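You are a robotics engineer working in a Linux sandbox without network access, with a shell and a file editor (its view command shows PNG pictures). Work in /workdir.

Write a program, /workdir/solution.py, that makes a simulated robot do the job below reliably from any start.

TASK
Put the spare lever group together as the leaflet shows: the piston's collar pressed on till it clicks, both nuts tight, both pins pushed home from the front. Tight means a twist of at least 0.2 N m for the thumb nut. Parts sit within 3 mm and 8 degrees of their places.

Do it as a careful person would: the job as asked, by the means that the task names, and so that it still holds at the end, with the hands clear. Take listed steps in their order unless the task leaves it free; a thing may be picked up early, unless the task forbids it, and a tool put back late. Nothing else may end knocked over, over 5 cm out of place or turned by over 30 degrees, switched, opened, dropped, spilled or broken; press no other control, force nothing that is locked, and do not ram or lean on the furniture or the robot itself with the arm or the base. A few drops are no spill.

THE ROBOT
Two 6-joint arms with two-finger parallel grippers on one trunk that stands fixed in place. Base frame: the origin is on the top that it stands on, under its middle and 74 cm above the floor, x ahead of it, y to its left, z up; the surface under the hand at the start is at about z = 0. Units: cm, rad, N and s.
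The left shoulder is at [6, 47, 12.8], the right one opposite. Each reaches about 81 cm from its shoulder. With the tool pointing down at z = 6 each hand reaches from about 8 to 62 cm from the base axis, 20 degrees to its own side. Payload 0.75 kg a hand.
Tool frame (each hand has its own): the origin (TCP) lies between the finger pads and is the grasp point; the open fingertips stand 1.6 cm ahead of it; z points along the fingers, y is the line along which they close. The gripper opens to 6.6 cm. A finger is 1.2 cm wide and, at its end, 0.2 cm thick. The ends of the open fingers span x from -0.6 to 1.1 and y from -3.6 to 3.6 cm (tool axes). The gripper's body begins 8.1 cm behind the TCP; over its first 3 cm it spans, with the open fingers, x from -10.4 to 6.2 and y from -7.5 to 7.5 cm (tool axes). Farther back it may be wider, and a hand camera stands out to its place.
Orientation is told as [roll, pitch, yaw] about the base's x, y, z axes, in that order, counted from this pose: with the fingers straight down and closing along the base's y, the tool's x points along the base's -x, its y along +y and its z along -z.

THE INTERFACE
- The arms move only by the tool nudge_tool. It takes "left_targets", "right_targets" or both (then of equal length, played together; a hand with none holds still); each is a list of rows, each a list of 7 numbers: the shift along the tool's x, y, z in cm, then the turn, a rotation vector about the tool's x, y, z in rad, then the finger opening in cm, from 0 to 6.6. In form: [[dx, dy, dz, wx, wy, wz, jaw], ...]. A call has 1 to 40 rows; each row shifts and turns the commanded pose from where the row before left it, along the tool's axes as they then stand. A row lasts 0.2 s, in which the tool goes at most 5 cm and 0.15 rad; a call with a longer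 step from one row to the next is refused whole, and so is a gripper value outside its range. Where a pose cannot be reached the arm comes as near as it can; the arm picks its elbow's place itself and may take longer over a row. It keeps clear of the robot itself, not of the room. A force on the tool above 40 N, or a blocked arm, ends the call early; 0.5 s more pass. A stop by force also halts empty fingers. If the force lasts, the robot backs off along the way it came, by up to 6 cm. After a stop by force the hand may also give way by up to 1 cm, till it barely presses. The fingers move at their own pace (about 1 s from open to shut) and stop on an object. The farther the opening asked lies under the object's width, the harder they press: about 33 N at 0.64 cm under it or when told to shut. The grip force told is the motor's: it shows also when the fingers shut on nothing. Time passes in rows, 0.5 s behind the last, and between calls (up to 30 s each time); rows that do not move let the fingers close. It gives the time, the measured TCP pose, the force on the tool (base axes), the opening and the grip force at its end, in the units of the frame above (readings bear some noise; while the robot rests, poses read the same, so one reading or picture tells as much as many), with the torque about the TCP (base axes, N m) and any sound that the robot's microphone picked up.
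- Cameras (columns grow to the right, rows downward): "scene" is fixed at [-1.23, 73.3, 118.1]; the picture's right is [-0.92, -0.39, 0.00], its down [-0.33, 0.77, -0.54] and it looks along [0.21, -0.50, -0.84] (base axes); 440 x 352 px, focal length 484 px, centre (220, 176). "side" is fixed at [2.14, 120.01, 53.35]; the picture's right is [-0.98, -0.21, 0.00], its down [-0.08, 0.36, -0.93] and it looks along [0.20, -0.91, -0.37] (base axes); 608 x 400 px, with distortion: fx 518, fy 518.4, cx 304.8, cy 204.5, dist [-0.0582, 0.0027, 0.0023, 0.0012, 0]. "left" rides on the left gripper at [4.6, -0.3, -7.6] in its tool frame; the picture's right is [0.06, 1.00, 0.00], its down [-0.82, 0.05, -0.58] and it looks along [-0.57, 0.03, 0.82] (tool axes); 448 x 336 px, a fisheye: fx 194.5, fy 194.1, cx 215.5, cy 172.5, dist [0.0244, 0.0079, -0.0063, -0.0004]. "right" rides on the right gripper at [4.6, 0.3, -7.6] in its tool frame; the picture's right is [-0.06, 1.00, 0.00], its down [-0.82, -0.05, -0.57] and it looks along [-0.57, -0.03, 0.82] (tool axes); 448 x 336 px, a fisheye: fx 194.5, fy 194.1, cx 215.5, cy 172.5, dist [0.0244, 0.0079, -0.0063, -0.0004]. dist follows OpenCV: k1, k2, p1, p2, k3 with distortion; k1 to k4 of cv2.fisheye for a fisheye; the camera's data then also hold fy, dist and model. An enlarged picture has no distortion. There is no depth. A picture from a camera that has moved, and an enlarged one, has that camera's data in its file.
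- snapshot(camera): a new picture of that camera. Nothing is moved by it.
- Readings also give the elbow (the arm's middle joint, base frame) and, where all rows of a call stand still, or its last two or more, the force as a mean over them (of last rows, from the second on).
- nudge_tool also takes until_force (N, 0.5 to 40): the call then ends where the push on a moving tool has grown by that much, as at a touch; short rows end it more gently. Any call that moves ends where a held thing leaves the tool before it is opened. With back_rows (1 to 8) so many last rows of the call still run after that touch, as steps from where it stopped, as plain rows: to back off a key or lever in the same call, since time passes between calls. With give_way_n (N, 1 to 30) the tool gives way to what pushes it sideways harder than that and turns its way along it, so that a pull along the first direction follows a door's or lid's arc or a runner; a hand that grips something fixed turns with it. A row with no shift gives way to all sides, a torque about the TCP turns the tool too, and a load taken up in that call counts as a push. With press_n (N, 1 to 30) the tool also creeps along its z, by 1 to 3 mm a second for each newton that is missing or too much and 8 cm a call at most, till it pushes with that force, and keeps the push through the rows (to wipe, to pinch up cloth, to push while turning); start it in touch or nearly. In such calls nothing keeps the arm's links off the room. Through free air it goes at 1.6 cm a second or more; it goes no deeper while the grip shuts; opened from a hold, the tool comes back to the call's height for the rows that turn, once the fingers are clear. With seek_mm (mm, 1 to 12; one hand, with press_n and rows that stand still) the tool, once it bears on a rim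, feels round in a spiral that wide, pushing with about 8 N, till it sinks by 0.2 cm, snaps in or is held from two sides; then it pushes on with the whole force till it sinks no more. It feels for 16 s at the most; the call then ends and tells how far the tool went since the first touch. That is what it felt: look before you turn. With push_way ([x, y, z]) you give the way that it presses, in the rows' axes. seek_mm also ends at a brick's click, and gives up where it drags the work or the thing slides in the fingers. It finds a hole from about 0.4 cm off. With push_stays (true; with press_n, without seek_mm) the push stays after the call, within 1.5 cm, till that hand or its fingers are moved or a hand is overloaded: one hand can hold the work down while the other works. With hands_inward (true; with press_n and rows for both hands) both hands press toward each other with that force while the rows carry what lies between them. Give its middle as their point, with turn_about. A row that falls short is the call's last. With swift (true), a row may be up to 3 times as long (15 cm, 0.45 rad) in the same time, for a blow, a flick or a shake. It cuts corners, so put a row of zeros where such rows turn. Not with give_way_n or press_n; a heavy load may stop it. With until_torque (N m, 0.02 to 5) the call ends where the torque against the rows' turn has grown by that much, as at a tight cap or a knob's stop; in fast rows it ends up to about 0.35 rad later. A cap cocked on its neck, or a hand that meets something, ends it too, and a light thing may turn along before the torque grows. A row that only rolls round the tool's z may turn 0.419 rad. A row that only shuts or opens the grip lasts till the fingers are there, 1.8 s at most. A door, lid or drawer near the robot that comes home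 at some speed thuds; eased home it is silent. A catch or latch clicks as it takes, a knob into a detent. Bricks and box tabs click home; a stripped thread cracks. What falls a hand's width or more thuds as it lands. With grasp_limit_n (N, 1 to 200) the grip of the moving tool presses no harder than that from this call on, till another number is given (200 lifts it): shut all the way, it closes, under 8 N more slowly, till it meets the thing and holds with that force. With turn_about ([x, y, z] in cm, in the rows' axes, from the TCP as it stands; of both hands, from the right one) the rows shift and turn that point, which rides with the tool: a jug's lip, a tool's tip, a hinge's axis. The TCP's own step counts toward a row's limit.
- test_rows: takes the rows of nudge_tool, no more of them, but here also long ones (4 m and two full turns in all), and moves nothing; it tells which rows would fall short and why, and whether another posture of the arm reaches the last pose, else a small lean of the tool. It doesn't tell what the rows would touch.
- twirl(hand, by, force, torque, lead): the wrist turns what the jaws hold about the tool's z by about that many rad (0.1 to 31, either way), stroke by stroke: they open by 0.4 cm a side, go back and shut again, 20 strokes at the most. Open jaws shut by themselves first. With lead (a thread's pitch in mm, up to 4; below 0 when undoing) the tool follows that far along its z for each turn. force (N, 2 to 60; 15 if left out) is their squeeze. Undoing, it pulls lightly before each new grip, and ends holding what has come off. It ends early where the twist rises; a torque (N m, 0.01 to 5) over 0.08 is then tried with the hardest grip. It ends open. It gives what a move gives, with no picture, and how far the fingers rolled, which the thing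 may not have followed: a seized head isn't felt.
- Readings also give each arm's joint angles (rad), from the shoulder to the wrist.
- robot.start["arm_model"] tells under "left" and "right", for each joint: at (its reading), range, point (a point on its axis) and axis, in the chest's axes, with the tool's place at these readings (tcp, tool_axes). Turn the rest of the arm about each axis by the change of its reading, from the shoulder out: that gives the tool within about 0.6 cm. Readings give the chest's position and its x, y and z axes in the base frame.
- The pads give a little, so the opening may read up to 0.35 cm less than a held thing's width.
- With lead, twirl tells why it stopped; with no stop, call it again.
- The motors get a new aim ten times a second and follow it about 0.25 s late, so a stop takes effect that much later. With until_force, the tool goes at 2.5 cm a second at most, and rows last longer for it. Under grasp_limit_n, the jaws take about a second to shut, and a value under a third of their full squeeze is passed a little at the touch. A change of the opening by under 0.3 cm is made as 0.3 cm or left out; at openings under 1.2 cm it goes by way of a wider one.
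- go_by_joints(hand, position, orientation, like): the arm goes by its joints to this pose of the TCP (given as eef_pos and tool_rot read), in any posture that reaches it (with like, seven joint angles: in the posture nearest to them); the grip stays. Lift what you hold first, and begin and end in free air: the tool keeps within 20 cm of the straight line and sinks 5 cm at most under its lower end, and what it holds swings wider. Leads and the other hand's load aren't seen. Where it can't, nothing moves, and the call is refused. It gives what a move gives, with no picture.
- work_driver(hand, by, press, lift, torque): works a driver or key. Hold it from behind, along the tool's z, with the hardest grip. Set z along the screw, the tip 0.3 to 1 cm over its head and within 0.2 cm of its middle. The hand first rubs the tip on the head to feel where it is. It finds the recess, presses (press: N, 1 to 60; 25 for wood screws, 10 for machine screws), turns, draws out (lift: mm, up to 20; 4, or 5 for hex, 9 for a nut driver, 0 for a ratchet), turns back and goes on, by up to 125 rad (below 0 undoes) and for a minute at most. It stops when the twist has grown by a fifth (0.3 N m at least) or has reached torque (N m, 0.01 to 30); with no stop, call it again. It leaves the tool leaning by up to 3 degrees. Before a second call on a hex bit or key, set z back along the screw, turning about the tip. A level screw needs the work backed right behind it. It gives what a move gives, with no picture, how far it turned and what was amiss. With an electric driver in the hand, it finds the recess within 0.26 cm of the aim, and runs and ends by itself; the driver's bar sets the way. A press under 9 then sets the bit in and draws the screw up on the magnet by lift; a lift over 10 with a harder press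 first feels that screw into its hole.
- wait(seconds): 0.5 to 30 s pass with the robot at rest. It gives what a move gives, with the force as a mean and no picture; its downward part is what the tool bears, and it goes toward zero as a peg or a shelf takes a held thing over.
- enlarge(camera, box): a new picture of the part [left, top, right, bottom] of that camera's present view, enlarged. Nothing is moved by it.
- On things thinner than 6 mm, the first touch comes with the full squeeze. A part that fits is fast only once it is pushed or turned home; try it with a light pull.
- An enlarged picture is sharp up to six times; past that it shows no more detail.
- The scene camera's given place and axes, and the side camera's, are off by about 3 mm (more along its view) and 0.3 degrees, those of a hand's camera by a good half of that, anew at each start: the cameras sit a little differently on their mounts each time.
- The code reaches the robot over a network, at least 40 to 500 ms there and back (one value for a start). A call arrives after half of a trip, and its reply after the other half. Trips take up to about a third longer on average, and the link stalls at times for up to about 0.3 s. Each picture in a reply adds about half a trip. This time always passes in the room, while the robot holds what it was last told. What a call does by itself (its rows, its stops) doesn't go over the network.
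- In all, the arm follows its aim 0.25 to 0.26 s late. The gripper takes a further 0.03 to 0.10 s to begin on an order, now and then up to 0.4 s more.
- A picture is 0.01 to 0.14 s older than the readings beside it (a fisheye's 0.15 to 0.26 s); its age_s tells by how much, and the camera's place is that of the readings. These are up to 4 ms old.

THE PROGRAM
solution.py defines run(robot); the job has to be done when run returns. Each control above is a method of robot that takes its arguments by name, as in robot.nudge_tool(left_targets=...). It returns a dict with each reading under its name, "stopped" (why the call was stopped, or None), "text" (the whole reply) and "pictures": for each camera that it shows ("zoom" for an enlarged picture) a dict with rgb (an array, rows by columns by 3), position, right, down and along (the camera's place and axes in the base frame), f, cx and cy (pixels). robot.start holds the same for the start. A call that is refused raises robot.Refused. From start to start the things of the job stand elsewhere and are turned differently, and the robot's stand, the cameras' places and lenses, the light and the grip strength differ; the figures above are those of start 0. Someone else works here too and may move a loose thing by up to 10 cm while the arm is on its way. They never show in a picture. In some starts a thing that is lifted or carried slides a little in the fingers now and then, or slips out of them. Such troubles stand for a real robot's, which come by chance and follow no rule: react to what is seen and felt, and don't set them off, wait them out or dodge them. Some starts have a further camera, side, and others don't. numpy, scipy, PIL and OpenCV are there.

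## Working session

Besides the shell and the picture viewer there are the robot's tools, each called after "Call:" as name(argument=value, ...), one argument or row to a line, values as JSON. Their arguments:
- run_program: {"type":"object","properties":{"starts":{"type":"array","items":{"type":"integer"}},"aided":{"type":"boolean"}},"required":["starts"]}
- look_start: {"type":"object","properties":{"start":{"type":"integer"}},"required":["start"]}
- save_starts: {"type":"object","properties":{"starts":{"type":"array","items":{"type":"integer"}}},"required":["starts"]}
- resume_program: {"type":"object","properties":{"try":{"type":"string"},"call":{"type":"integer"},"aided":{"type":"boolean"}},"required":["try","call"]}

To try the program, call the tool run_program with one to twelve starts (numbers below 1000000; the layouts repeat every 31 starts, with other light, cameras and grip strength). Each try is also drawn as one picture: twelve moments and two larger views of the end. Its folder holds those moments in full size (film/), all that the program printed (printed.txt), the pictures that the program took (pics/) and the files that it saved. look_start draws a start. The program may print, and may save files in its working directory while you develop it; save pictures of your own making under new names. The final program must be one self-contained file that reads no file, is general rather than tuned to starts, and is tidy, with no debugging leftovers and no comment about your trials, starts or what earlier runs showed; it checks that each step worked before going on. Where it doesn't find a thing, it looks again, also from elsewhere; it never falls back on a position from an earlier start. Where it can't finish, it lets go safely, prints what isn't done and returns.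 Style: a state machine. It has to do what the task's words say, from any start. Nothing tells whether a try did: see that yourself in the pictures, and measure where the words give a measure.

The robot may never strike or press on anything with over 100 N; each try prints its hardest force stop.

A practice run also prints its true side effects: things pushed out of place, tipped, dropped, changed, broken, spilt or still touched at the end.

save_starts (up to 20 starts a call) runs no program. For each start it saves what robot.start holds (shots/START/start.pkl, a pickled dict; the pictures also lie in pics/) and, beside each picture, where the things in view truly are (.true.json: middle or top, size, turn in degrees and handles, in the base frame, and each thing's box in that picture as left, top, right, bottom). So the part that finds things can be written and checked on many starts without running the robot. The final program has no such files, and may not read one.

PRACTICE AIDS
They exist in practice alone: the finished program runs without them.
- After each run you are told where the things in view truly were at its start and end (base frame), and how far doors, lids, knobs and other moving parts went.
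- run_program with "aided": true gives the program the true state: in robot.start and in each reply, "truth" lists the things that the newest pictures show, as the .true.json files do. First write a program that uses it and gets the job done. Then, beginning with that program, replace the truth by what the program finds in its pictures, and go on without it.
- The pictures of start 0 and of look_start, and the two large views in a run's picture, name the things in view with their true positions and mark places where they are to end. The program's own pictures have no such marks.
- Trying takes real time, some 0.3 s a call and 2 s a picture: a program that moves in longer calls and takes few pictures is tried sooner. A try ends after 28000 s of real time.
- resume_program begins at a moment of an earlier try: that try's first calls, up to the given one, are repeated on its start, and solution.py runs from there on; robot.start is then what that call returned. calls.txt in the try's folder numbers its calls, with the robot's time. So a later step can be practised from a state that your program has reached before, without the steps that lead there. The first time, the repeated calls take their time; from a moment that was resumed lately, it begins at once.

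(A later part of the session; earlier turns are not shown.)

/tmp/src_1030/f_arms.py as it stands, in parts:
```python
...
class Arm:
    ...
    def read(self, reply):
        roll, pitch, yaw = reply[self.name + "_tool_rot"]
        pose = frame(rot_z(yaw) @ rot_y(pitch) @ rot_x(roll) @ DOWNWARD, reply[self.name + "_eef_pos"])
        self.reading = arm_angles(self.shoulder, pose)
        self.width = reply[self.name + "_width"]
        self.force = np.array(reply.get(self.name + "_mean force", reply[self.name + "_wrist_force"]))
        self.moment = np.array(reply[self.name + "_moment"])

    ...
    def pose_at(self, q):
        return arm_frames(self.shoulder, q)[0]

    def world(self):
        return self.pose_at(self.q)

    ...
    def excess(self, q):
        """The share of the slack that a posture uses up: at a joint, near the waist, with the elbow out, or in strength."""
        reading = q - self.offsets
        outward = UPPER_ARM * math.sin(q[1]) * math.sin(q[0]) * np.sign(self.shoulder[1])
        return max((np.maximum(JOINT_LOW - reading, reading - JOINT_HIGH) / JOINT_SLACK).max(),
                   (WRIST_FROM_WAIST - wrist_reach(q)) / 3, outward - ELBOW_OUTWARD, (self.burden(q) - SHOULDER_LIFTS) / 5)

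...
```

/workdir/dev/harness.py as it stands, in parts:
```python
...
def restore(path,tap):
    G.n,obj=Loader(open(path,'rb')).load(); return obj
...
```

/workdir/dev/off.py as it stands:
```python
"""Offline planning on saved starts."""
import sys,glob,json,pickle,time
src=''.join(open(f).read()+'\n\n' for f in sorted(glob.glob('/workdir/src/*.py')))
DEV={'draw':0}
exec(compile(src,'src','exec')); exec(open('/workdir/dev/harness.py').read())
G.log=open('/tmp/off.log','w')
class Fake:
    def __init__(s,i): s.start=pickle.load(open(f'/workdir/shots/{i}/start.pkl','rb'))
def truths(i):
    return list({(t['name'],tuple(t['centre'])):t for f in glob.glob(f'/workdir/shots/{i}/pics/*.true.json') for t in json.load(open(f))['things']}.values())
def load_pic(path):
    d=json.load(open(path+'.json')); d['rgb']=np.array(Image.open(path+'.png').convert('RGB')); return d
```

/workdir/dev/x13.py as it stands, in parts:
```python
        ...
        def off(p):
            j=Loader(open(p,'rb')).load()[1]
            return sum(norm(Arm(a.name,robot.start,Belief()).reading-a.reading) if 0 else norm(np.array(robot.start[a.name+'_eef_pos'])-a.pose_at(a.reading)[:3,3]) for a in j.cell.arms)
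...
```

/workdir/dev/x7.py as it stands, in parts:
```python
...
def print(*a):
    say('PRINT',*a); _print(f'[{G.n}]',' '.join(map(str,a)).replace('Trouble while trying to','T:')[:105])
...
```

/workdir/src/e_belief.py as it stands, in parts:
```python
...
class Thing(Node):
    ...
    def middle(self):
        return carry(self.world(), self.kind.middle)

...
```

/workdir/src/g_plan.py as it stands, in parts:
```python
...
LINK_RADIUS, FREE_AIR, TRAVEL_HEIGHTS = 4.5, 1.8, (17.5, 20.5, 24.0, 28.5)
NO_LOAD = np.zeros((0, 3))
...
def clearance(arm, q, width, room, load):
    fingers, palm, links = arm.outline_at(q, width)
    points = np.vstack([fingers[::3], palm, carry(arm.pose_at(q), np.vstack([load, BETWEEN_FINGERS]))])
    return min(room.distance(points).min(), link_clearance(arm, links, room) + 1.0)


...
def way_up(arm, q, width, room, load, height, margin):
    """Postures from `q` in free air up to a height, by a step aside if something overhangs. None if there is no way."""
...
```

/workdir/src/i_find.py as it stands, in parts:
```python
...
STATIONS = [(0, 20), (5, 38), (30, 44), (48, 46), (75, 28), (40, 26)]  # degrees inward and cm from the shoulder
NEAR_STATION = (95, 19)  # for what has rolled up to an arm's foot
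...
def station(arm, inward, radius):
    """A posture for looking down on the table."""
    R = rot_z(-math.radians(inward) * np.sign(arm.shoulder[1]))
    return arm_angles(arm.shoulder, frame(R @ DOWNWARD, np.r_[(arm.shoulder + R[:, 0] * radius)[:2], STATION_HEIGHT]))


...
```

```bash
cd /workdir; cat src/i_cell.py; cat dev/harness.py | head -120; cat dev/ng.py
```

```text
# ---------------------------------------------------------------- the robot and its table

STILL = [0.0] * 6
BODY_MARGIN = 3.3  # the robot keeps its hands about this far from its own body


class Trouble(Exception):
    """A step did not go as meant."""


class Cell:
    """The robot with what is known of the things before it: moving, looking and gripping."""

    def __init__(self, robot):
        self.robot, self.belief = robot, Belief()
        self.arms = [Arm(name, robot.start, self.belief) for name in ("left", "right")]
        self.fixed_cameras = [Camera(self.belief, name, data) for name, data in robot.start["pictures"].items()
                              if name not in ("left", "right")]
        self.things, self.survey_views, self.clutter, self.snapped = [], [], Unsurveyed, False

    def add(self, kind):
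        self.things.append(Thing(self.belief, kind))
        return self.things[-1]

    def other(self, arm):
        return self.arms[arm is self.arms[0]]

    def stands(self, margin=0.0):
        """The parts of the robot that stay where they are."""
        solids = [column(4.7 + margin, 0, 6), column(3.3 + margin, 6, 24)]
        for arm in self.arms:
            at = shift(*arm.shoulder[:2])
            solids += [column(10.5, 0, 0.9, at=at), column(6.5 + margin, 0, 8, at=at), column(5 + margin, 8, 18, at=at)]
        return solids

    def solids(self, without=()):
        """The solids of the things; one that is lost may still be where it was."""
        return [s for t in self.things if t.placed and t not in without for s in t.solids()]

    def room(self, arm, without=(), alone=False):
        """All that the arm has to keep clear of; `alone` takes the other arm to be out of the way."""
        others = [] if alone else self.other(arm).solids()
        return Room(self.stands(BODY_MARGIN) + self.solids([*without, arm.held]) + others, self.clutter)

    # moving

    def note(self, reply):
        for arm in self.arms:
            arm.read(reply)
        heard = " ".join(line for line in reply["text"].splitlines() if line.startswith("heard"))
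        self.snapped |= "snap" in heard or "click" in heard
        return reply

    def attempt(self, arm, rows, **options):
        """Play rows, with the jaw as it is where they do not set it; tells why the robot stopped, if it did."""
        for first in range(0, len(rows), 40):
            targets = [(row + [arm.jaw])[:7] for row in rows[first:first + 40]]
            reply = self.note(self.robot.nudge_tool(**{arm.name + "_targets": targets}, **options))
            if reply["stopped"]:
                arm.forget_aim()
                return reply["stopped"]
            if "out of reach" in reply["text"]:
                arm.lose_aim()
                return "fell short"
        return ""

    def play(self, arm, rows, **options):
        stopped = self.attempt(arm, rows, **options)
        if stopped:
            raise Trouble(f"the {arm.name} arm {stopped}")

    def drive(self, arm, postures, speed, free=True):
        """Move through postures at `speed` cm a row; unless the way is `free`, a shortfall is taken as a touch."""
        before = arm.q
        self.play(arm, arm.rows_through(postures, speed) + [STILL])
        far, short = np.abs(arm.q - before).max(), gap(arm.world(), arm.pose_at(postures[-1]))
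        if norm(short[:3]) > 3.0 or norm(short[3:]) > 0.15:
            arm.lose_aim()
            raise Trouble(f"the {arm.name} arm did not get there")
        if free or norm(short[:3]) < 0.35:
            arm.book(far, free)
        self.belief.loosen(arm, np.eye(6) * 1e-6 * min(1.0, far / 0.5 + 0.01))

    def load_of(self, arm):
        return carry(arm.held.pose, arm.held.kind.points) if arm.held else NO_LOAD

    def route(self, arm, goal):
        return route(arm, goal, max(arm.width, arm.jaw), self.room(arm), self.load_of(arm))

    def travel(self, arm, goal, on_top=None):
        """Go to a posture in free air; `on_top` is called before the way down."""
        legs = self.route(arm, goal)
        if legs is None:
            raise Trouble(f"no free way for the {arm.name} arm")
        for postures, speed, then in zip(legs, (3.2, 2.5), (on_top, None)):
            postures = [b for a, b in zip([arm.q, *postures], postures) if np.abs(b - a).max() > 0.01]
            if postures:
                self.drive(arm, postures, speed)
            if then:
                then(arm)

    def miss(self, arm, goal, point, way):
        """How far `point` (in the tool's frame) is off its goal across and along `way`, and the turn that is left."""
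        here = arm.world()
        off = carry(goal, point) - carry(here, point)
        return norm(off - way * (off @ way)), float(off @ way), norm(gap(here, goal)[3:])

    def step(self, arm, goal, point, way, along, speed, free):
        q = arm.reach(goal, 1.0)
        if q is None:
            raise Trouble(f"out of the {arm.name} arm's reach")
        if np.abs(q - arm.q).max() < 0.05:
            q = arm.step_toward(goal, point, way, along)
        self.drive(arm, [q], speed, free)

    def settle(self, arm, goal, point=PINCH, way=-UP, tolerance=0.08, slack=0.2, tries=5, speed=0.6):
        """Correct the tool's pose till `point` is within `tolerance` of its goal, and within `slack` along `way`."""
        for _ in range(tries):
            across, along, turn = self.miss(arm, goal, point, way)
            if across < tolerance and abs(along) < slack and turn < 0.012 + 0.05 * tolerance:
                break
            self.step(arm, goal, point, way, 0.6 * slack, speed, True)

    def ease(self, arm, goal, step, point=PINCH):
        """Go straight to a pose in corrected steps, unless something holds the tool back; tells how far is left."""
        first, last = arm.world() @ shift(*point), goal @ shift(*point)
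        line = last[:3, 3] - first[:3, 3]
        way, count = unit(line), max(1, int(math.ceil(norm(line) / step - 0.2)))
        for done in range(1, count + 3):
            pose = blend(first, last, min(1.0, done / count)) @ shift(*-np.array(point))
            self.step(arm, pose, point, way, 0.07, 0.35, False)
            short = self.miss(arm, pose, point, way)[1]
            if short > 0.45 or done >= count and short < 0.12:
                break
        return self.miss(arm, goal, point, way)[1]

    def shove(self, arm, way, distance):
        """Move the arm's aim straight on, whatever holds the tool; tells how far the tool went, or None if it was stopped."""
        before, aim = carry(arm.world(), PINCH), arm.pose_at(arm.aim + arm.offsets)
        goal = arm_angles(arm.shoulder, shift(*way * distance) @ aim) - arm.offsets
        rows = rows_between([arm.pose_at(q) for q in np.linspace(arm.aim, goal, int(abs(distance) / 0.2) + 2)])
        arm.aim = goal
        stopped = self.attempt(arm, rows + [STILL] * 3)
        return None if stopped else float((carry(arm.world(), PINCH) - before) @ way)

    def set_jaw(self, arm, width, rows=1, **options):
        arm.jaw = float(np.clip(width, 0, JAW_MAX))
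        self.play(arm, [STILL] * rows, **options)

    # looking

    def picture(self, camera, points=None, least=90):
        """A new picture; enlarged round these points, if there are any."""
        if points is None:
            return Picture(self.robot.snapshot(camera=camera.name)["pictures"][camera.name])
        lens = camera.lens
        uv = lens.project(carry(inv(camera.world()), points))
        low, high = uv.min(0) - 8, uv.max(0) + 8
        grow = np.maximum(least - (high - low), 0) / 2
        limits = ((lens.centre - (130, 170), lens.centre + (130, 110)) if lens.lens == "fisheye"
                  else ((0, 0), (lens.width, lens.height)))
        low = np.clip(low - grow, np.maximum(limits[0], 0), np.subtract(limits[1], least))
        high = np.clip(high + grow, low + least, limits[1])
        return Picture(self.robot.enlarge(camera=camera.name, box=[int(v) for v in (*low, *high)])["pictures"]["zoom"])

    def view(self, camera, points=None):
        picture = self.picture(camera, points, 60)
        arms = [s for arm in self.arms if arm is not camera.holder for s in arm.solids()]
        return View(picture, camera, self.stands() + arms)

    def blockers(self, camera, thing):
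        """What may hide a part of this thing from the camera, in the camera's axes."""
        back = inv(camera.world())
        found = []
        if camera.holder:
            found.append((inv(camera.pose), finger_body(camera.holder.width)))
        aim = carry(back, thing.middle())
        for other in self.things:
            spot = carry(back, other.middle())
            apart = math.acos(np.clip(unit(aim) @ unit(spot), -1, 1))
            sizes = sum(math.asin(min(1.0, t.kind.radius / norm(p))) for t, p in ((thing, aim), (other, spot)))
            if other is not thing and not other.lost and apart < sizes + 0.05:
                found.append((back @ other.world(), other.body()))
        return found

    def is_hidden(self, camera, thing, share=0.2):
        """Whether other things leave the camera less than this share of a thing's edges to see."""
        seen, whole = (len(edge_samples(camera.lens, thing.body(), inv(camera.world()) @ thing.world(), blockers, 3)[0])
                       for blockers in (self.blockers(camera, thing), ()))
        return seen < share * whole

    def measure(self, picture, camera, thing, least=0.36, starts=()):
        """Fit a thing to the picture near where it is believed to be, and learn from that; None if it isn't there."""
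        expected, blockers = self.belief.expect(camera, thing, thing.kind.radius), self.blockers(camera, thing)
        fits = ([refine(picture, thing.body(), start, *expected[:2], blockers) for start in starts]
                or [locate(picture, thing.body(), *expected[:2], blockers)])
        fit = max(filter(None, fits), key=lambda f: f.score, default=None)
        should_show = len(edge_samples(picture, thing.body(), expected[0], blockers, 4)[0])
        if fit is None or fit.count < max(20, 0.3 * should_show) or fit.score < least:
            return None
        off = gap(expected[0], fit.pose)
        if off @ np.linalg.solve(expected[1], off) > 40:
            return None
        self.belief.learn(expected, fit)
        return fit

    def measure_fingers(self, arm):
        """Learn how the camera sits on the hand from where it sees the fingertips."""
        tips = carry(arm.world(), [(x, y * (arm.width / 2 + 1.5), z) for x, z in ((-1.5, 0), (1.5, 1.6)) for y in (1, -1)])
        picture = self.picture(arm.camera, tips)
        expected = self.belief.expect(arm.camera, arm.fingers, 4.0)
        fit = locate(picture, finger_body(arm.width), *expected[:2])
        if fit and fit.score > 0.55:
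            self.belief.learn(expected, fit)


import pickle, time, os, sys, traceback, functools, builtins
from PIL import Image
np.set_printoptions(suppress=True,linewidth=200,precision=2)
class G: n=0; log=None; truth={}; t=0; depth=0; cpu=0; pics=0; t0=time.time(); last=None; calls=[]
def say(*a):
    if G.log is None: G.log=open('log.txt','w')
    builtins.print(f'{G.n:4d} {G.t:6.1f}',' '*G.depth,*a,file=G.log,flush=True)
NAMES={'spare group head':HEAD,'parts board':BOARD,'cylinder liner':LINER,'piston':PISTON,'piston seal':SEAL,'spacer ring':SPACER,'piston collar':COLLAR,'cylinder cover':COVER,'thumb nut':NUT,'hand lever':LEVER,'cross pin':PIN}
CENTRE={HEAD:(4,0,7.9),BOARD:(0,0,2.41),LINER:(0,0,3.2),PISTON:(0,0,6.4),SEAL:(0,0,.4),SPACER:(0,0,.4),COLLAR:(0,0,.8),COVER:(0,0,.5),NUT:(0,0,.8),LEVER:(5.42,0,0),PIN:(0,0,.45)}
def all_truths(robot):
    import glob,json
    T=truth_list(robot.start); c=[t['centre'] for t in T if t['name']=='spare group head']
    for i in range(31):
        S=list({(t['name'],tuple(t['centre'])):t for f in glob.glob(f'/workdir/shots/{i}/pics/*.true.json') for t in json.load(open(f))['things']}.values())
        if c and any(t['centre']==c[0] for t in S): return S
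    return T
def truth_list(r):
    t=r.get('truth')
    if isinstance(t,dict): t=t.get('things',[])
    return t or []
def true_pose(t):
    k=NAMES[t['name']]; M=flat(*t['centre'],math.radians(t['yaw']))
    if k is PIN: M=M@ALONG_Y
    return M@shift(*-np.array(CENTRE[k]))
def versus(thing):
    c=carry(thing.world(),CENTRE[thing.kind]); ts=[t for t in truth_list(G.last or {}) if NAMES.get(t['name']) is thing.kind]
    if not ts: return ''
    t=min(ts,key=lambda t:norm(c-t['centre']))
    return f"err {c-t['centre']} tilt {math.degrees(tilt_of(thing.world())):.1f}/{t['tilt']} yaw {math.degrees(yaw_of(thing.world())):.1f}/{t['yaw']}"
class Tap:
    def __init__(s,robot): s.r=robot; s.start=robot.start; s.Refused=robot.Refused
    def __getattr__(s,name):
        f=getattr(s.r,name)
        def call(**k):
            r=f(**k); G.n+=1; G.t=r.get('t',G.t)
            if truth_list(r): G.last=r
            G.calls.append((G.n,name,k,{a:b for a,b in r.items() if a not in('pictures','text')}))
            if name in('enlarge','snapshot'): return r
            h=k.get('hand') or ('left' if 'left_targets' in k else 'right')
            rows=k.get(h+'_targets',[]); o={a:b for a,b in k.items() if 'targets' not in a}
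            extra=[l for l in r['text'].splitlines() if not l.startswith(('t:','left','right','chest','truth'))]
            if h+'_eef_pos' in r: say('.',name[:5],h[0],len(rows),o or '','pos',np.array(r[h+'_eef_pos']),'F',np.array(r[h+'_wrist_force']),'M',np.array(r[h+'_moment']),'w',r[h+'_width'],r[h+'_finger_force'],str(extra)[:400] if extra else '',[(t['centre'][2],t['tilt']) for t in truth_list(r) if t['name'] in DEV.get('watch',())] or '')
            else: say('.',name,r['text'][:400])
            if name not in ('nudge_tool','wait'): say('   ',{a:b for a,b in r.items() if not a.startswith(('left','right','chest','truth','text','pictures'))})
            return r
        return call
    def __reduce__(s): return (str,('robot',))
def draw(pic,body,pose,blockers,im=None,col=(0,255,255)):
    im=pic.rgb.copy() if im is None else im
    p,t=edge_samples(pic,body,pose,blockers,5,1500)
    if len(p):
        uv,n,_=project_edges(pic,pose,p,t); sure=match_edges(pic,uv,n,1.0)[2]
        for (u,v),k in zip(uv,sure): cv2.circle(im,(int(round(u*16)),int(round(v*16))),10,col if k>0.4 else (255,0,255),-1,cv2.LINE_AA,4)
    return im
def short(a):
    if isinstance(a,(Arm,Camera,Kind)): return a.name
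    if isinstance(a,View): return a.camera.name
    if isinstance(a,Thing): return a.kind.name
    if isinstance(a,(float,np.floating)): return f'{a:.2f}'
    if isinstance(a,(int,str,bool)): return str(a)
    return '_'
def traced(cls,*names):
    for name in names:
        if not hasattr(cls,name): continue
        def make(f,name):
            @functools.wraps(f)
            def g(self,*a,**k):
                say(name+'('+','.join(map(short,a))+')'); G.depth+=1
                try: r=f(self,*a,**k)
                finally: G.depth-=1
                if isinstance(r,(float,bool,str,np.bool_)): say(' ->',short(r))
                return r
            return g
        setattr(cls,name,make(getattr(cls,name),name))
_locate=locate
def locate(*a,**k):
    G.fit=_locate(*a,**k); return G.fit
_measure=Cell.measure
def measure(self,pic,cam,thing,*a,**k):
    t0=time.process_time(); before=thing.world(); rel=self.belief.expect(cam,thing,thing.kind.radius); bl=self.blockers(cam,thing); G.fit=None
    fit=_measure(self,pic,cam,thing,*a,**k); f=fit or G.fit; sd=np.sqrt(np.diag(rel[1]))
    if f:
        off=gap(rel[0],f.pose)
        say('  see',thing.kind.name,'OK' if fit else 'REJECTED',f'score {f.score:.2f} n {f.count} chi {off@np.linalg.solve(rel[1],off):.1f} off',off[:3],np.degrees(off[3:]).round(1),f'sd {sd[:3].max():.2f}',versus(thing),f'cpu {time.process_time()-t0:.1f}')
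    else: say('  see',thing.kind.name,'NONE')
    if DEV.get('draw',1):
        pic.over=draw(pic,thing.body(),f.pose if f else rel[0],bl,getattr(pic,'over',None),(0,255,255) if fit else (255,255,0))
        Image.fromarray(pic.over).save(f'v{G.n:04d}.jpg',quality=88)
    return fit
Cell.measure=measure
_settle=Cell.settle
def settle(self,arm,goal,point=PINCH,way=-UP,*a,**k):
    r=_settle(self,arm,goal,point,way,*a,**k); m=self.miss(arm,goal,point,way)
    say(f'  settled across {m[0]:.2f} along {m[1]:.2f} turn {math.degrees(m[2]):.1f} band',arm.friction); return r
Cell.settle=settle
traced(Cell,'travel','ease')
traced(Hands,'take','bring','let_go','park','withdraw')
def checkpoint(obj,name):
    import types; m=sys.modules.setdefault(__name__,types.ModuleType(__name__)); m.__dict__.update(globals())
    pickle.dump((G.n,obj),open(f'ck_{name}.pkl','wb')); say('CHECKPOINT',name,G.n)
Kind.__reduce__=lambda k:(kind_named,(k.name,))
def kind_named(name): return next(k for k in NAMES.values() if k.name==name)
class Loader(pickle.Unpickler):
    def find_class(s,m,n): return globals()[n] if n in globals() and not m.startswith(('numpy','builtins')) else super().find_class(m,n)
def restore(path,tap):
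    G.n,obj=Loader(open(path,'rb')).load(); return obj
def addat(cell,k,pose,cov,holder=None):
    t=cell.add(k); t.put(pose,cov,holder); return t
def aided_things(cell,truths):
    out={}
    for t in truths:
        k=NAMES.get(t['name'])
        if k and not any(norm(carry(x.world(),CENTRE[k])-t['centre'])<1 for x in out.get(k,[])):
            cov=spread(0.15,0.02,0.003,0.02 if k.symmetry else 0.001) if k is not PIN else spread(.1,.1,.02,.02)
            out.setdefault(k,[]).append(addat(cell,k,true_pose(t),cov))
    if BOARD not in out: out[BOARD]=[addat(cell,BOARD,out[COVER][0].pose@inv(ON_BOARD[0][1]),spread(.2,.02,.003,.02))]
    return out
class BoxClutter:
    def __init__(s,truths):
        S=[]
exec(open('/workdir/dev/off.py').read())
def topview(cell,out,thing=None):
    S=9; im=np.full((110*S,75*S,3),255,np.uint8)
    def px(p): return np.c_[p[:,0]*S+5*S,(55-p[:,1])*S].astype(np.int32)
    c=cell.clutter
    for i,j in np.argwhere(c.solid.any(2)):
        h=np.flatnonzero(c.solid[i,j]).max(); p=px(np.array([c.LOW+(i,j,0)]))[0]; cv2.rectangle(im,tuple(map(int,p-4)),tuple(map(int,p+4)),(255,int(220-h*7),int(220-h*7)),-1)
    for s in cell.stands(): cv2.polylines(im,[cv2.convexHull(px(solid_skin(s,1.0)))],True,(0,0,0))
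    for t in cell.things:
        if t.placed:
            for s in t.solids(): cv2.polylines(im,[cv2.convexHull(px(solid_skin(s,0.5)))],True,(0,160,0) if t is thing else (0,0,255),2 if t is thing else 1)
    Image.fromarray(im).save(out)
if __name__=='__main__':
  for k,a in enumerate(sys.argv[1:]):
    job=restore('/workdir/runs/%s_start%s/ck_%s.pkl'%tuple(a.split(':')),None); cell=job.cell; thing=job.step.thing; kind=thing.kind; pose=thing.world()
    cell.reckon_with(kind.kg); rooms=cell.rooms(thing); topview(cell,f'/tmp/top{k}.png',thing)
    print(a,kind.name,thing.middle(),'axis',pose[:3,2])
    for arm,room in rooms.items():
        out=[]
        for g in grips_for(kind,pose):
            best=None
            for turn in turns_of(kind):
                q=arm.reach(pose@turn@g.pose)
                if q is not None:
                    e=elbow_room(arm,q,wide_for(g),room)
                    if best is None or e>best: best=e
            st=stand_to_take(arm,kind,pose,g,room,None,9.0)
            out.append(('-' if best is None else f'{best:.1f}')+(f'*{st.cost:.1f}' if st else ''))
        print(' ',arm.name,' '.join(out))
```

```bash
cd /workdir; cat src/l_job.py
```

```text
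# ---------------------------------------------------------------- the job

TRIES_A_STEP = 7
EASY_REACH = 59.7
SEATED_WITHIN = 0.3, math.radians(6)


class Step:
    """A step of the leaflet: a part to bring to its place, or an `action` on a part that is there."""

    def __init__(self, text, thing, place=None, guides=(), action=None):
        self.text, self.thing, self.place, self.guides, self.action = text, thing, place, list(guides), action
        self.done, self.troubles, self.relays, self.shunned = False, 0, 0, []


class Job:
    """The state machine: each state does its work and gives the next state."""

    def __init__(self, robot):
        self.cell = cell = Fitter(robot)
        head, board, liner, piston = (cell.add(kind) for kind in (HEAD, BOARD, LINER, PISTON))
        low_seal, high_seal, collar, spacer, *nuts = (cell.add(kind) for kind in (SEAL, SEAL, COLLAR, SPACER, NUT, NUT))
        cover, lever, *pins = stocked = [cell.add(kind) for kind, _ in ON_BOARD]
        for thing, (kind, pose) in zip(stocked, ON_BOARD):
            berth = Place(board, pose, 2.9, axis=FRONT) if kind is PIN else None
            thing.put(pose, spread(0.06, 0.03, 0.006, 0.008), board, berth)
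        self.head, self.piston, on_rod = head, piston, [head, piston]

        def seat(text, thing, guides, z, *way_in):
            return Step(text, thing, Place(head, shift(z=z), *way_in), guides)

        self.steps = [
            seat("put the liner in", liner, [head], 3.2, 6.5, 1.15, [5.92]),
            seat("put the piston in", piston, [head], 3.0, 7.2, 0.05, [6.6]),
            seat("put the first seal on", low_seal, on_rod, 3.8, 12.6, 5.75, [12.0, 5.8]),
            seat("put the spacer ring on", spacer, on_rod, 4.6, 11.8, 4.9, [11.2, 5.0]),
            seat("put the second seal on", high_seal, on_rod, 5.4, 11.0, 4.15, [10.4, 4.2]),
            seat("put the collar on", collar, on_rod, 6.2, 10.2, 4.4, [9.6, 7.8]),
            Step("press the collar till it clicks", collar, action=partial(cell.press_collar, collar, piston)),
            seat("put the cover on", cover, on_rod, 9.6, 6.8, 1.85, [6.2, 1.92])]
        for nut, y in zip(nuts, (STUD_Y, -STUD_Y)):
            self.steps += [Step("start a thumb nut", nut, Place(head, shift(0, y, 11.3), 1.2, 0.7), [head]),
                           Step("run a thumb nut down", nut, action=partial(self.turn_nut, nut, cell.run_down))]
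        self.steps += [Step("tighten a thumb nut", nut, action=partial(self.turn_nut, nut, cell.tighten))
                       for nut in reversed(nuts)]
        self.steps += [Step("turn the piston rod into line", piston, action=partial(cell.square_piston, piston)),
                       Step("put the lever on", lever, Place(head, shift(0.08, 0, PIVOT_Z), 2.6, 0.05, [1.8]), on_rod)]
        self.steps += [Step("put a pin in", pin, PinHole(lever, x, slides=x == POST_X), [lever, head])
                       for pin, x in zip(pins, (POST_X, 0.0))]
        self.steps += [Step("push a pin home", pin, action=partial(cell.push_pin, pin)) for pin in reversed(pins)]
        self.step, self.move, self.surveyed, self.state = self.steps[0], None, False, self.survey

    def run(self):
        while self.state:
            try:
                self.state = self.state()
            except Exception as trouble:
                print(f"Trouble while trying to {self.step.text}: {trouble}")
                self.step.troubles += 1
                self.state = {self.give_up: self.finish, self.finish: None}.get(self.state, self.recover)
        undone = [step.text for step in self.steps if not step.done]
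        print("Not done: " + "; ".join(undone) if undone else "The lever group is put together.")

    def survey(self):
        self.cell.survey()
        self.expect_all_found()
        self.surveyed = True
        return self.draw_closer

    def expect_all_found(self):
        if self.cell.missing():
            raise Trouble("not found: " + ", ".join(thing.kind.name for thing in self.cell.missing()))

    def draw_closer(self):
        if min(norm((self.head.pose[:3, 3] - arm.shoulder)[:2]) for arm in self.cell.arms) > EASY_REACH:
            self.cell.draw_closer(self.head)
        return self.choose

    def choose(self):
        cell = self.cell
        for step in self.steps:
            step.done &= step.thing.berth is not None
        if all(step.done for step in self.steps):
            return self.finish
        self.step = step = next(step for step in self.steps if not step.done)
        if max(step.troubles, step.relays) >= TRIES_A_STEP:
            return self.give_up
        if cell.missing():
            return self.search
        if step.action:
            return self.fasten
        if step.thing.berth is step.place:
            return self.check
        return self.fit if any(arm.held for arm in cell.arms) else self.fetch

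    def search(self):
        self.cell.search()
        for thing in self.cell.missing():
            thing.may_have_fallen, thing.refuted = True, []
        self.expect_all_found()
        return self.choose

    def fetch(self):
        cell, thing = self.cell, self.step.thing
        if thing.astray and (thing.kind in (COVER, LEVER) or is_tipped(thing.kind, thing.world())):
            cell.inspect(thing)
        cell.reckon_with(thing.kind.kg)
        move = first_move(thing, self.step.place, cell.rooms(thing), self.step.shunned)
        if move is None:
            return self.make_room
        self.move = move
        cell.take(thing, move)
        return self.fit

    def make_room(self):
        """There is no grip for the step's part; take a loose part that is near it away."""
        cell, thing = self.cell, self.step.thing
        loose = [t for t in cell.things if t is not thing and t.kind in ALIKE and not t.holder]
        for other in sorted(loose, key=lambda t: norm(t.middle() - thing.middle())):
            move = move_away(other, thing.middle(), cell.rooms(other))
            if move:
                self.move = move
                cell.take(other, move)
                return self.fit
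        raise Trouble(f"no grip for the {thing.kind.name}")

    def fit(self):
        cell, step, arm, place = self.cell, self.step, self.move.arm, self.move.place
        thing, home = arm.held, place is step.place
        turn = cell.bring(arm, place, step.guides if home else [])
        if home and thing.kind is NUT:
            cell.start_nut(arm, place, turn)
        cell.let_go(arm, place, turn)
        if home:
            return self.check
        step.relays += 1
        cell.sight(arm, thing)
        return self.choose

    def check(self):
        """See or feel that the part is in its place; if it is not, it is taken again from where it is."""
        cell, step, arm = self.cell, self.step, self.move.arm
        thing, kind = step.thing, step.thing.kind
        if kind is COVER:
            arm, height = cell.press_cover(thing, self.piston)
            step.done = abs(height) < 0.35
            if not step.done:
                thing.put(shift(z=height) @ thing.pose, spread(0.2, 0.3, 0.08, 0.06), thing.holder, thing.berth)
                cell.look(arm, [thing])
        elif kind is PIN:
            cell.doubt_after_push(step.place)
            cell.sight_all(arm, step.guides[::-1])
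            step.done = cell.gauge_pin(arm, thing) < 0.8 and step.place.slid() < 0.55
        elif kind in STACKED:
            cameras = [arm.camera, cell.other(arm).camera, *cell.fixed_cameras]
            step.done = any(cell.sees_stacked(camera, thing) for camera in cameras)
            if not step.done:
                thing.lose([thing.whereabouts(), thing.taken_from])
                raise Trouble(f"the {kind.name} is not seen in the liner")
        else:
            seat = thing.pose
            cell.belief.loosen(thing, spread(0.15 * (kind is LEVER), 0.3, 0.02, 0.02))
            if not cell.look(arm, [*step.guides[:1], thing])[-1]:
                cell.sight(arm, thing)
            off = gap(seat, thing.pose)
            thing.correct(np.r_[UP * max(0.0, -off[2]), 0, 0, 0])
            step.done = max(norm(off[:2]), off[2]) < SEATED_WITHIN[0] and norm(off[3:5]) < SEATED_WITHIN[1]
        if not step.done:
            return self.take_again()
        return self.choose

    def take_again(self):
        print(f"The {self.step.thing.kind.name} is not in its place; taking it again.")
        self.step.troubles += 1
        return self.fetch if self.step.troubles < TRIES_A_STEP else self.give_up

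    def fasten(self):
        self.step.action()
        self.step.done = True
        return self.choose

    def turn_nut(self, nut, how):
        strokes = self.cell.grasp_nut(nut)
        how(strokes)
        self.cell.withdraw(strokes.arm, [nut])

    def recover(self):
        """Get both hands into free air; a part that keeps giving trouble is set down and gripped anew."""
        cell = self.cell
        if self.step.troubles > TRIES_A_STEP + 2:
            return self.give_up
        if self.move and self.step.troubles > 1:
            self.step.shunned.append(self.move)
        for arm in cell.arms:
            cell.check_load(arm, self.move and self.move.place)
            cell.retreat(arm)
            thing = arm.held
            if thing and self.step.troubles % 2 == 0 and cell.set_down(arm):
                cell.sight(arm, thing)
        return self.choose if self.surveyed else self.survey

    def give_up(self):
        for arm in self.cell.arms:
            if arm.held:
                self.cell.set_down(arm, anyhow=True)
        return self.finish

    def finish(self):
        for arm in self.cell.arms:
            self.cell.park(arm)


def run(robot):
    Job(robot).run()
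```

```bash
cd /workdir; cat > /tmp/t1.py <<'E'
exec(open('/workdir/dev/off.py').read())
job=restore('/workdir/runs/095_start1033/ck_t483.pkl',None); cell=job.cell
arm=cell.arms[0]
print('q',arm.q,'pos',arm.world()[:3,3],'excess',arm.excess(arm.q))
for w in STATIONS+[NEAR_STATION]:
    print(w, station(arm,*w).round(2), np.abs(station(arm,*w)-arm.q).max().round(2))
room=cell.room(arm); w=max(arm.width,arm.jaw)
print('clear',clearance(arm,arm.q,w,room,NO_LOAD))
goal=station(arm,*STATIONS[0])
print('goal clear',clearance(arm,goal,w,room,NO_LOAD))
o=cell.arms[1]; print('other',o.q,o.world()[:3,3])
for margin,h in itertools.product((3,1.5),TRAVEL_HEIGHTS):
    up=way_up(arm,arm.q,w,room,NO_LOAD,h,margin); dn=way_up(arm,goal,w,room,NO_LOAD,h,margin)
    print(margin,h,up is not None,dn is not None)
for t in np.linspace(0,1,11):
    q=arm.q+(goal-arm.q)*t; print(t.round(1),round(clearance(arm,q,w,room,NO_LOAD),2),arm.excess(q),arm.pose_at(q)[:3,3])
for t in cell.things: print(t.kind.name,t.placed,t.found,t.middle())
E
python3 /tmp/t1.py; grep -n "travel(\|park(" runs/095_start1033/log.txt | tail -22; cat src/f_arms.py
```

```text
q [-1.67 -0.52  1.81  0.    1.85 -0.02] pos [ 4.15 28.08 30.06] excess 4.204388690012788
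(0, 20) [ 0.   -0.49  1.8   0.    1.84  0.  ] 1.67
(5, 38) [-0.09  0.11  1.2   0.    1.84  0.  ] 1.58
(30, 44) [-0.52  0.36  0.83  0.    1.95  0.  ] 1.15
(48, 46) [-0.84  0.48  0.63  0.    2.03  0.  ] 1.18
(75, 28) [-1.31 -0.24  1.59  0.    1.79 -0.  ] 0.36
(40, 26) [-0.7  -0.3   1.65  0.    1.8  -0.  ] 0.97
(95, 19) [-1.66 -0.52  1.82  0.    1.85 -0.  ] 0.02
clear 6.0
goal clear 6.0
other [-0.02 -0.49  1.79  0.01  1.84 -0.02] [ 26.07 -47.29  30.17]
3 17.5 True True
3 20.5 True True
3 24.0 True True
3 28.5 True True
1.5 17.5 True True
1.5 20.5 True True
1.5 24.0 True True
1.5 28.5 True True
0.0 6.0 4.204388690012788 [ 4.15 28.08 30.06]
0.1 6.0 4.166853051930973 [ 7.32 27.94 30.06]
0.2 6.0 3.7082672400098513 [10.49 28.33 30.05]
0.3 6.0 2.8458878475598137 [13.57 29.24 30.05]
0.4 6.0 1.6080695951182626 [16.47 30.66 30.04]
0.5 6.0 0.033353702678473596 [19.1  32.55 30.04]
0.6 6.0 -1.8307203001352317 [21.4  34.87 30.03]
0.7 6.0 -3.2342541745153555 [23.28 37.54 30.02]
0.8 6.0 -3.2672664693586193 [24.71 40.51 30.02]
0.9 6.0 -3.3002929502209426 [25.62 43.69 30.01]
1.0 6.0 -3.3333333333333335 [26. 47. 30.]
group head True True [36.49  3.99  7.96]
parts board True True [ 30.15 -24.89   2.41]
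liner True True [36.57  7.98  6.44]
piston True True [36.58  7.99  9.44]
seal True True [36.56  7.99  4.25]
seal True True [13.52 35.63  0.38]
collar True True [33.85 23.07  0.8 ]
spacer ring True False [42.89  9.58 10.65]
thumb nut True True [ 18.61 -30.33   1.61]
thumb nut True True [ 20.38 -23.79   1.61]
cover True True [ 30.28 -17.89   2.29]
lever True True [ 38.5  -28.32   3.89]
pin True True [ 29.41 -27.79   3.37]
pin True True [ 27.53 -32.46   3.37]
445: 379  752.2   park(left)
446: 379  752.2    travel(left,_)
449: 381  776.4   travel(right,_)
459: 384  783.4   park(right)
460: 384  783.4    travel(right,_)
463: 386  791.0   travel(left,_)
508: 403  792.1   park(right)
509: 403  792.1   travel(left,_)
518: 405  805.7   park(right)
519: 405  805.7   travel(left,_)
569: 425  809.3   park(right)
570: 425  809.3   travel(left,_)
595: 439  825.5   park(right)
596: 439  825.5   travel(left,_)
646: 459  838.9   park(right)
647: 459  838.9   travel(left,_)
660: 463  853.1   park(right)
661: 463  853.1   travel(left,_)
711: 483  859.5   park(left)
712: 483  859.5    travel(left,_)
723: 483  859.5  park(left)
724: 483  859.5   travel(left,_)
# ---------------------------------------------------------------- the arms

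UPPER_ARM, ELBOW_SET, FOREARM, HAND = 30.585, 0.1961, 30.0, 19.97
JOINT_LOW = np.array([-2.9, -1.6, ELBOW_SET + 0.44, -2.9, 0.3, -2.9])
JOINT_HIGH = np.array([2.9, 1.14, 2.9, 2.9, 2.12, 2.9])
JOINT_SLACK = np.array([0.1, 0.06, 0.16, 0.1, 0.06, 0.1])  # what is left beyond the limits that plans keep to
ELBOW_OUTWARD, WRIST_FROM_WAIST = 11.0, 10.0
SHOULDER_LIFTS = 144.0  # kg cm


def arm_frames(shoulder, q):
    """The tool's pose for these joint angles, with a point on each joint's axis and that axis."""
    waist = rot_z(q[0])
    forearm = waist @ rot_y(q[1] + q[2])
    elbow = shoulder + waist @ rot_y(q[1] + ELBOW_SET)[:, 2] * UPPER_ARM
    wrist = elbow + forearm[:, 2] * FOREARM
    rolled = forearm @ rot_z(q[3])
    R = rolled @ rot_y(q[4]) @ rot_z(q[5])
    return (frame(R, wrist + R[:, 2] * HAND), [shoulder, shoulder, elbow, wrist, wrist, wrist],
            [UP, waist[:, 1], waist[:, 1], forearm[:, 2], rolled[:, 1], R[:, 2]])


def arm_angles(shoulder, pose):
    """The joint angles for a pose, with the elbow up and the wrist bent forward; out of reach, the arm is straight."""
    x, y, z = pose[:3, 3] - pose[:3, 2] * HAND - shoulder
    c = (x * x + y * y + z * z - UPPER_ARM ** 2 - FOREARM ** 2) / (2 * UPPER_ARM * FOREARM)
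    bend = math.acos(min(1.0, max(-1.0, c)))
    waist = math.atan2(y, x)
    rise = math.atan2(math.hypot(x, y), z) - math.atan2(FOREARM * math.sin(bend), UPPER_ARM + FOREARM * math.cos(bend))
    N = (rot_z(waist) @ rot_y(rise + bend)).T @ pose[:3, :3]
    return np.array([waist, rise - ELBOW_SET, bend + ELBOW_SET, math.atan2(N[1, 2], N[0, 2]),
                     math.acos(min(1.0, max(-1.0, N[2, 2]))), math.atan2(N[2, 1], -N[2, 0])])


def wrist_reach(q):
    return UPPER_ARM * math.sin(q[1] + ELBOW_SET) + FOREARM * math.sin(q[1] + q[2])


def usual_band(q):
    """How far friction lets each joint trail its aim; at the shoulder that grows with the weight that it bears."""
    return np.radians([0.14, 0.21 + 0.0194 * wrist_reach(q), 0.43, 0.13, 0.22, 0.16])


class Arm:
    """An arm whose joints stand off their readings by `offsets`, and trail their `aim` by `friction` usual bands."""

    USUAL_SAG = np.radians([0.2, 0.4, 0.4, 0.2, 0.3, 0.2])

    def __init__(self, name, start, belief):
        self.name, self.belief = name, belief
        self.shoulder = np.round(start["chest position"], 1) + start["arm_model"][name]["point"][1]
        self.offsets, self.slot = np.zeros(6), belief.enrol(self)
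        belief.restart(self, np.diag([0.02, 0.015, 0.02, 0.045, 0.035, 0.035]) ** 2)
        self.jaw, self.held, self.grip_width, self.lane, self.payload = JAW_MAX, None, 0.0, UP, 0.0
        self.read(start)
        self.friction, self.drag_cov = np.ones(6), np.zeros((12, 12))
        self.drag_cov[6:, 6:] = np.diag([0.2, 0.08, 0.2, 0.2, 0.2, 0.2]) ** 2 + 0.1 ** 2
        self.forget_aim()
        self.camera = Camera(belief, name, start["pictures"][name], self)
        self.fingers = Node(belief, np.eye(4), spread(0.03, 0.03, 0.004, 0.004), self)

    def read(self, reply):
        roll, pitch, yaw = reply[self.name + "_tool_rot"]
        pose = frame(rot_z(yaw) @ rot_y(pitch) @ rot_x(roll) @ DOWNWARD, reply[self.name + "_eef_pos"])
        self.reading = arm_angles(self.shoulder, pose)
        self.width = reply[self.name + "_width"]
        self.force = np.array(reply.get(self.name + "_mean force", reply[self.name + "_wrist_force"]))
        self.moment = np.array(reply[self.name + "_moment"])

    @property
    def q(self):
        return self.reading + self.offsets

    def band(self, q):
        return self.friction * usual_band(q)

    def pose_at(self, q):
        return arm_frames(self.shoulder, q)[0]

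    def world(self):
        return self.pose_at(self.q)

    def slopes(self, point):
        slopes = np.zeros((6, len(self.belief.cov)))
        _, points, axes = arm_frames(self.shoulder, self.q)
        slopes[:, self.slot] = np.vstack([np.cross(axes, point - np.array(points)).T, np.transpose(axes)])
        return slopes

    def correct(self, step):
        self.offsets = self.offsets + step

    def burden(self, q):
        """What the shoulder bears of the arm's own weight and of the payload that plans reckon with, in kg cm."""
        outward = math.cos(q[1] + q[2]) * math.cos(q[3]) * math.sin(q[4]) + math.sin(q[1] + q[2]) * math.cos(q[4])
        return (2.2 + self.payload) * wrist_reach(q) + (0.4 + self.payload) * outward * (HAND + PINCH[2])

    def excess(self, q):
        """The share of the slack that a posture uses up: at a joint, near the waist, with the elbow out, or in strength."""
        reading = q - self.offsets
        outward = UPPER_ARM * math.sin(q[1]) * math.sin(q[0]) * np.sign(self.shoulder[1])
        return max((np.maximum(JOINT_LOW - reading, reading - JOINT_HIGH) / JOINT_SLACK).max(),
                   (WRIST_FROM_WAIST - wrist_reach(q)) / 3, outward - ELBOW_OUTWARD, (self.burden(q) - SHOULDER_LIFTS) / 5)

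    def reach(self, pose, slack=0.0):
        """The joint angles for a true pose, or None if they would use more than this share of the slack."""
        q = arm_angles(self.shoulder, pose)
        return q if self.excess(q) <= slack else None

    def outline_at(self, q, width):
        """Points on the fingers, on the rest of the hand and along the arm's middle line, in the base frame."""
        pose, points, _ = arm_frames(self.shoulder, q)
        links = np.vstack([np.linspace(points[1], points[2], 7)[4:], np.linspace(points[2], points[3], 9)])
        return carry(pose, finger_points(width)), carry(pose, PALM_SKIN), links

    def solids(self):
        pose, points, _ = arm_frames(self.shoulder, self.q)
        solids = posed(pose, PALM + [block(-2.9, 2.5, -6.1, 6.1, -7.7, 1.6)])
        for a, b in ((points[1], points[2]), (points[2], points[3])):
            solids.append(column(5.0, -4.0, norm(b - a) + 3.0, at=frame(turn_onto(UP, unit(b - a)), a)))
        return solids

    def jacobian(self, point):
        return self.slopes(point)[:, self.slot]

    def forget_aim(self):
        """After a move that the robot ended itself, the aim is only known to lie within the band."""
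        self.aim, self.way = self.reading.copy(), np.zeros(6)
        self.drag_cov[:6] = self.drag_cov[:, :6] = 0
        self.drag_cov[:6, :6] = np.diag(self.band(self.q) ** 2)

    def lose_aim(self):
        """After a move that fell short, the aim may be anywhere near."""
        self.forget_aim()
        self.doubt_aim([3.0] * 6)

    def doubt_aim(self, degrees):
        self.drag_cov[:6, :6] += np.diag(np.radians(degrees) ** 2)

    def rows_through(self, postures, speed):
        """Rows along straight lines in joint space, with the aim of each joint that moves led by its friction."""
        here = self.reading
        aims = [self.pose_at(self.aim)]
        for q in postures:
            change = q - self.offsets - here
            self.way = np.sign(change) * (np.abs(change) > 3e-4)
            lead = self.way * self.band(q)
            for count in itertools.count(max(1, int(np.abs(change).max() / 0.14))):
                t = np.arange(1, count + 1) / count
                t = t if count < 4 or len(postures) > 4 else t - 0.1 * np.sin(2 * math.pi * t)
                leg = [self.pose_at(here + change * s + lead) for s in t]
                steps = [gap(a, b) for a, b in zip([self.pose_at(here + lead)] + leg, leg)]
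                if all(norm(s[:3]) < speed and norm(s[3:]) < 0.135 for s in steps):
                    break
            aims, here = aims + leg, here + change
            self.aim = here + lead
        return rows_between(aims)

    def rows_to_rest(self):
        """A row that takes the friction's lead out of the aim, so that the joints do not creep on."""
        led, self.aim = self.aim, self.reading.copy()
        return rows_between([self.pose_at(led), self.pose_at(self.aim)])

    def scatter(self):
        """The covariance by which the joints' aim differs from call to call."""
        back = np.linalg.inv(self.jacobian(self.world()[:3, 3]))
        return back @ spread(0.06, 0.06, 0.002, 0.002) @ back.T

    def book(self, far, free):
        """Learn from where the joints came to rest: each one that was driven trails its aim by its band."""
        scatter = self.scatter()
        self.drag_cov[:6, :6] += scatter * (0.08 if free else 0.4) + far * np.diag(self.USUAL_SAG ** 2)
        self.drag_cov[6:, 6:] += far * np.diag([0.12, 0.05, 0.12, 0.12, 0.12, 0.12]) ** 2
        driven = self.way != 0
        if driven.any():
            H = np.c_[np.eye(6), -np.diag(self.way * usual_band(self.q))][driven]
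            gain = self.drag_cov @ H.T @ np.linalg.inv(H @ self.drag_cov @ H.T + scatter[driven][:, driven])
            step = gain @ (self.reading - self.aim + self.way * self.band(self.q))[driven]
            self.drag_cov -= gain @ H @ self.drag_cov
            self.aim = self.aim + step[:6]
            self.friction = np.clip(self.friction + step[6:] * free, 0.4, 1.9)

    def step_toward(self, goal, point, way, along):
        """The posture that brings `point` surest onto its goal; friction holds the joints that are not driven.

        `along` is the error along `way` that is as bad as half a millimetre across it.
        """
        here = self.world()
        spot = carry(here, point)
        weights = np.zeros((6, 6))
        weights[:3, :3] = (EYE - np.outer(way, way)) / 0.05 + np.outer(way, way) / along
        weights[3:, 3:] = EYE / 0.009
        slopes = weights @ self.jacobian(spot)
        wanted = weights @ np.r_[carry(goal, point) - spot, gap(here, goal)[3:]]
        scatter, usual = self.scatter(), usual_band(self.q)
        shaken = np.clip(1 - 0.6 * self.band(self.q) / np.sqrt(np.diag(scatter)), 0, 1)
        options = []
        for used in itertools.product((False, True), repeat=6):
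            used, change = np.array(used), np.zeros(6)
            change[used] = np.linalg.lstsq(slopes[:, used], wanted, rcond=None)[0]
            H = slopes @ (np.c_[np.eye(6), -np.diag(np.sign(change) * usual)] * used[:, None])
            S = slopes * np.where(used, 1, shaken)
            doubt = np.trace(H @ self.drag_cov @ H.T + S @ scatter @ S.T)
            options.append((norm(slopes @ change - wanted) ** 2 + doubt, change))
        return self.q + min(options, key=lambda o: o[0])[1]


def rows_between(poses):
    """The rows that take the tool from the first pose through the others."""
    steps = []
    for a, b in zip(poses, poses[1:]):
        count = int(max(norm(gap(a, b)[:3]) / 4.8, norm(gap(a, b)[3:]) / 0.148)) + 1
        steps += [inv(blend(a, b, i / count)) @ blend(a, b, (i + 1) / count) for i in range(count)]
    return [[*map(float, s[:3, 3]), *map(float, rotvec(s[:3, :3]))] for s in steps]
```

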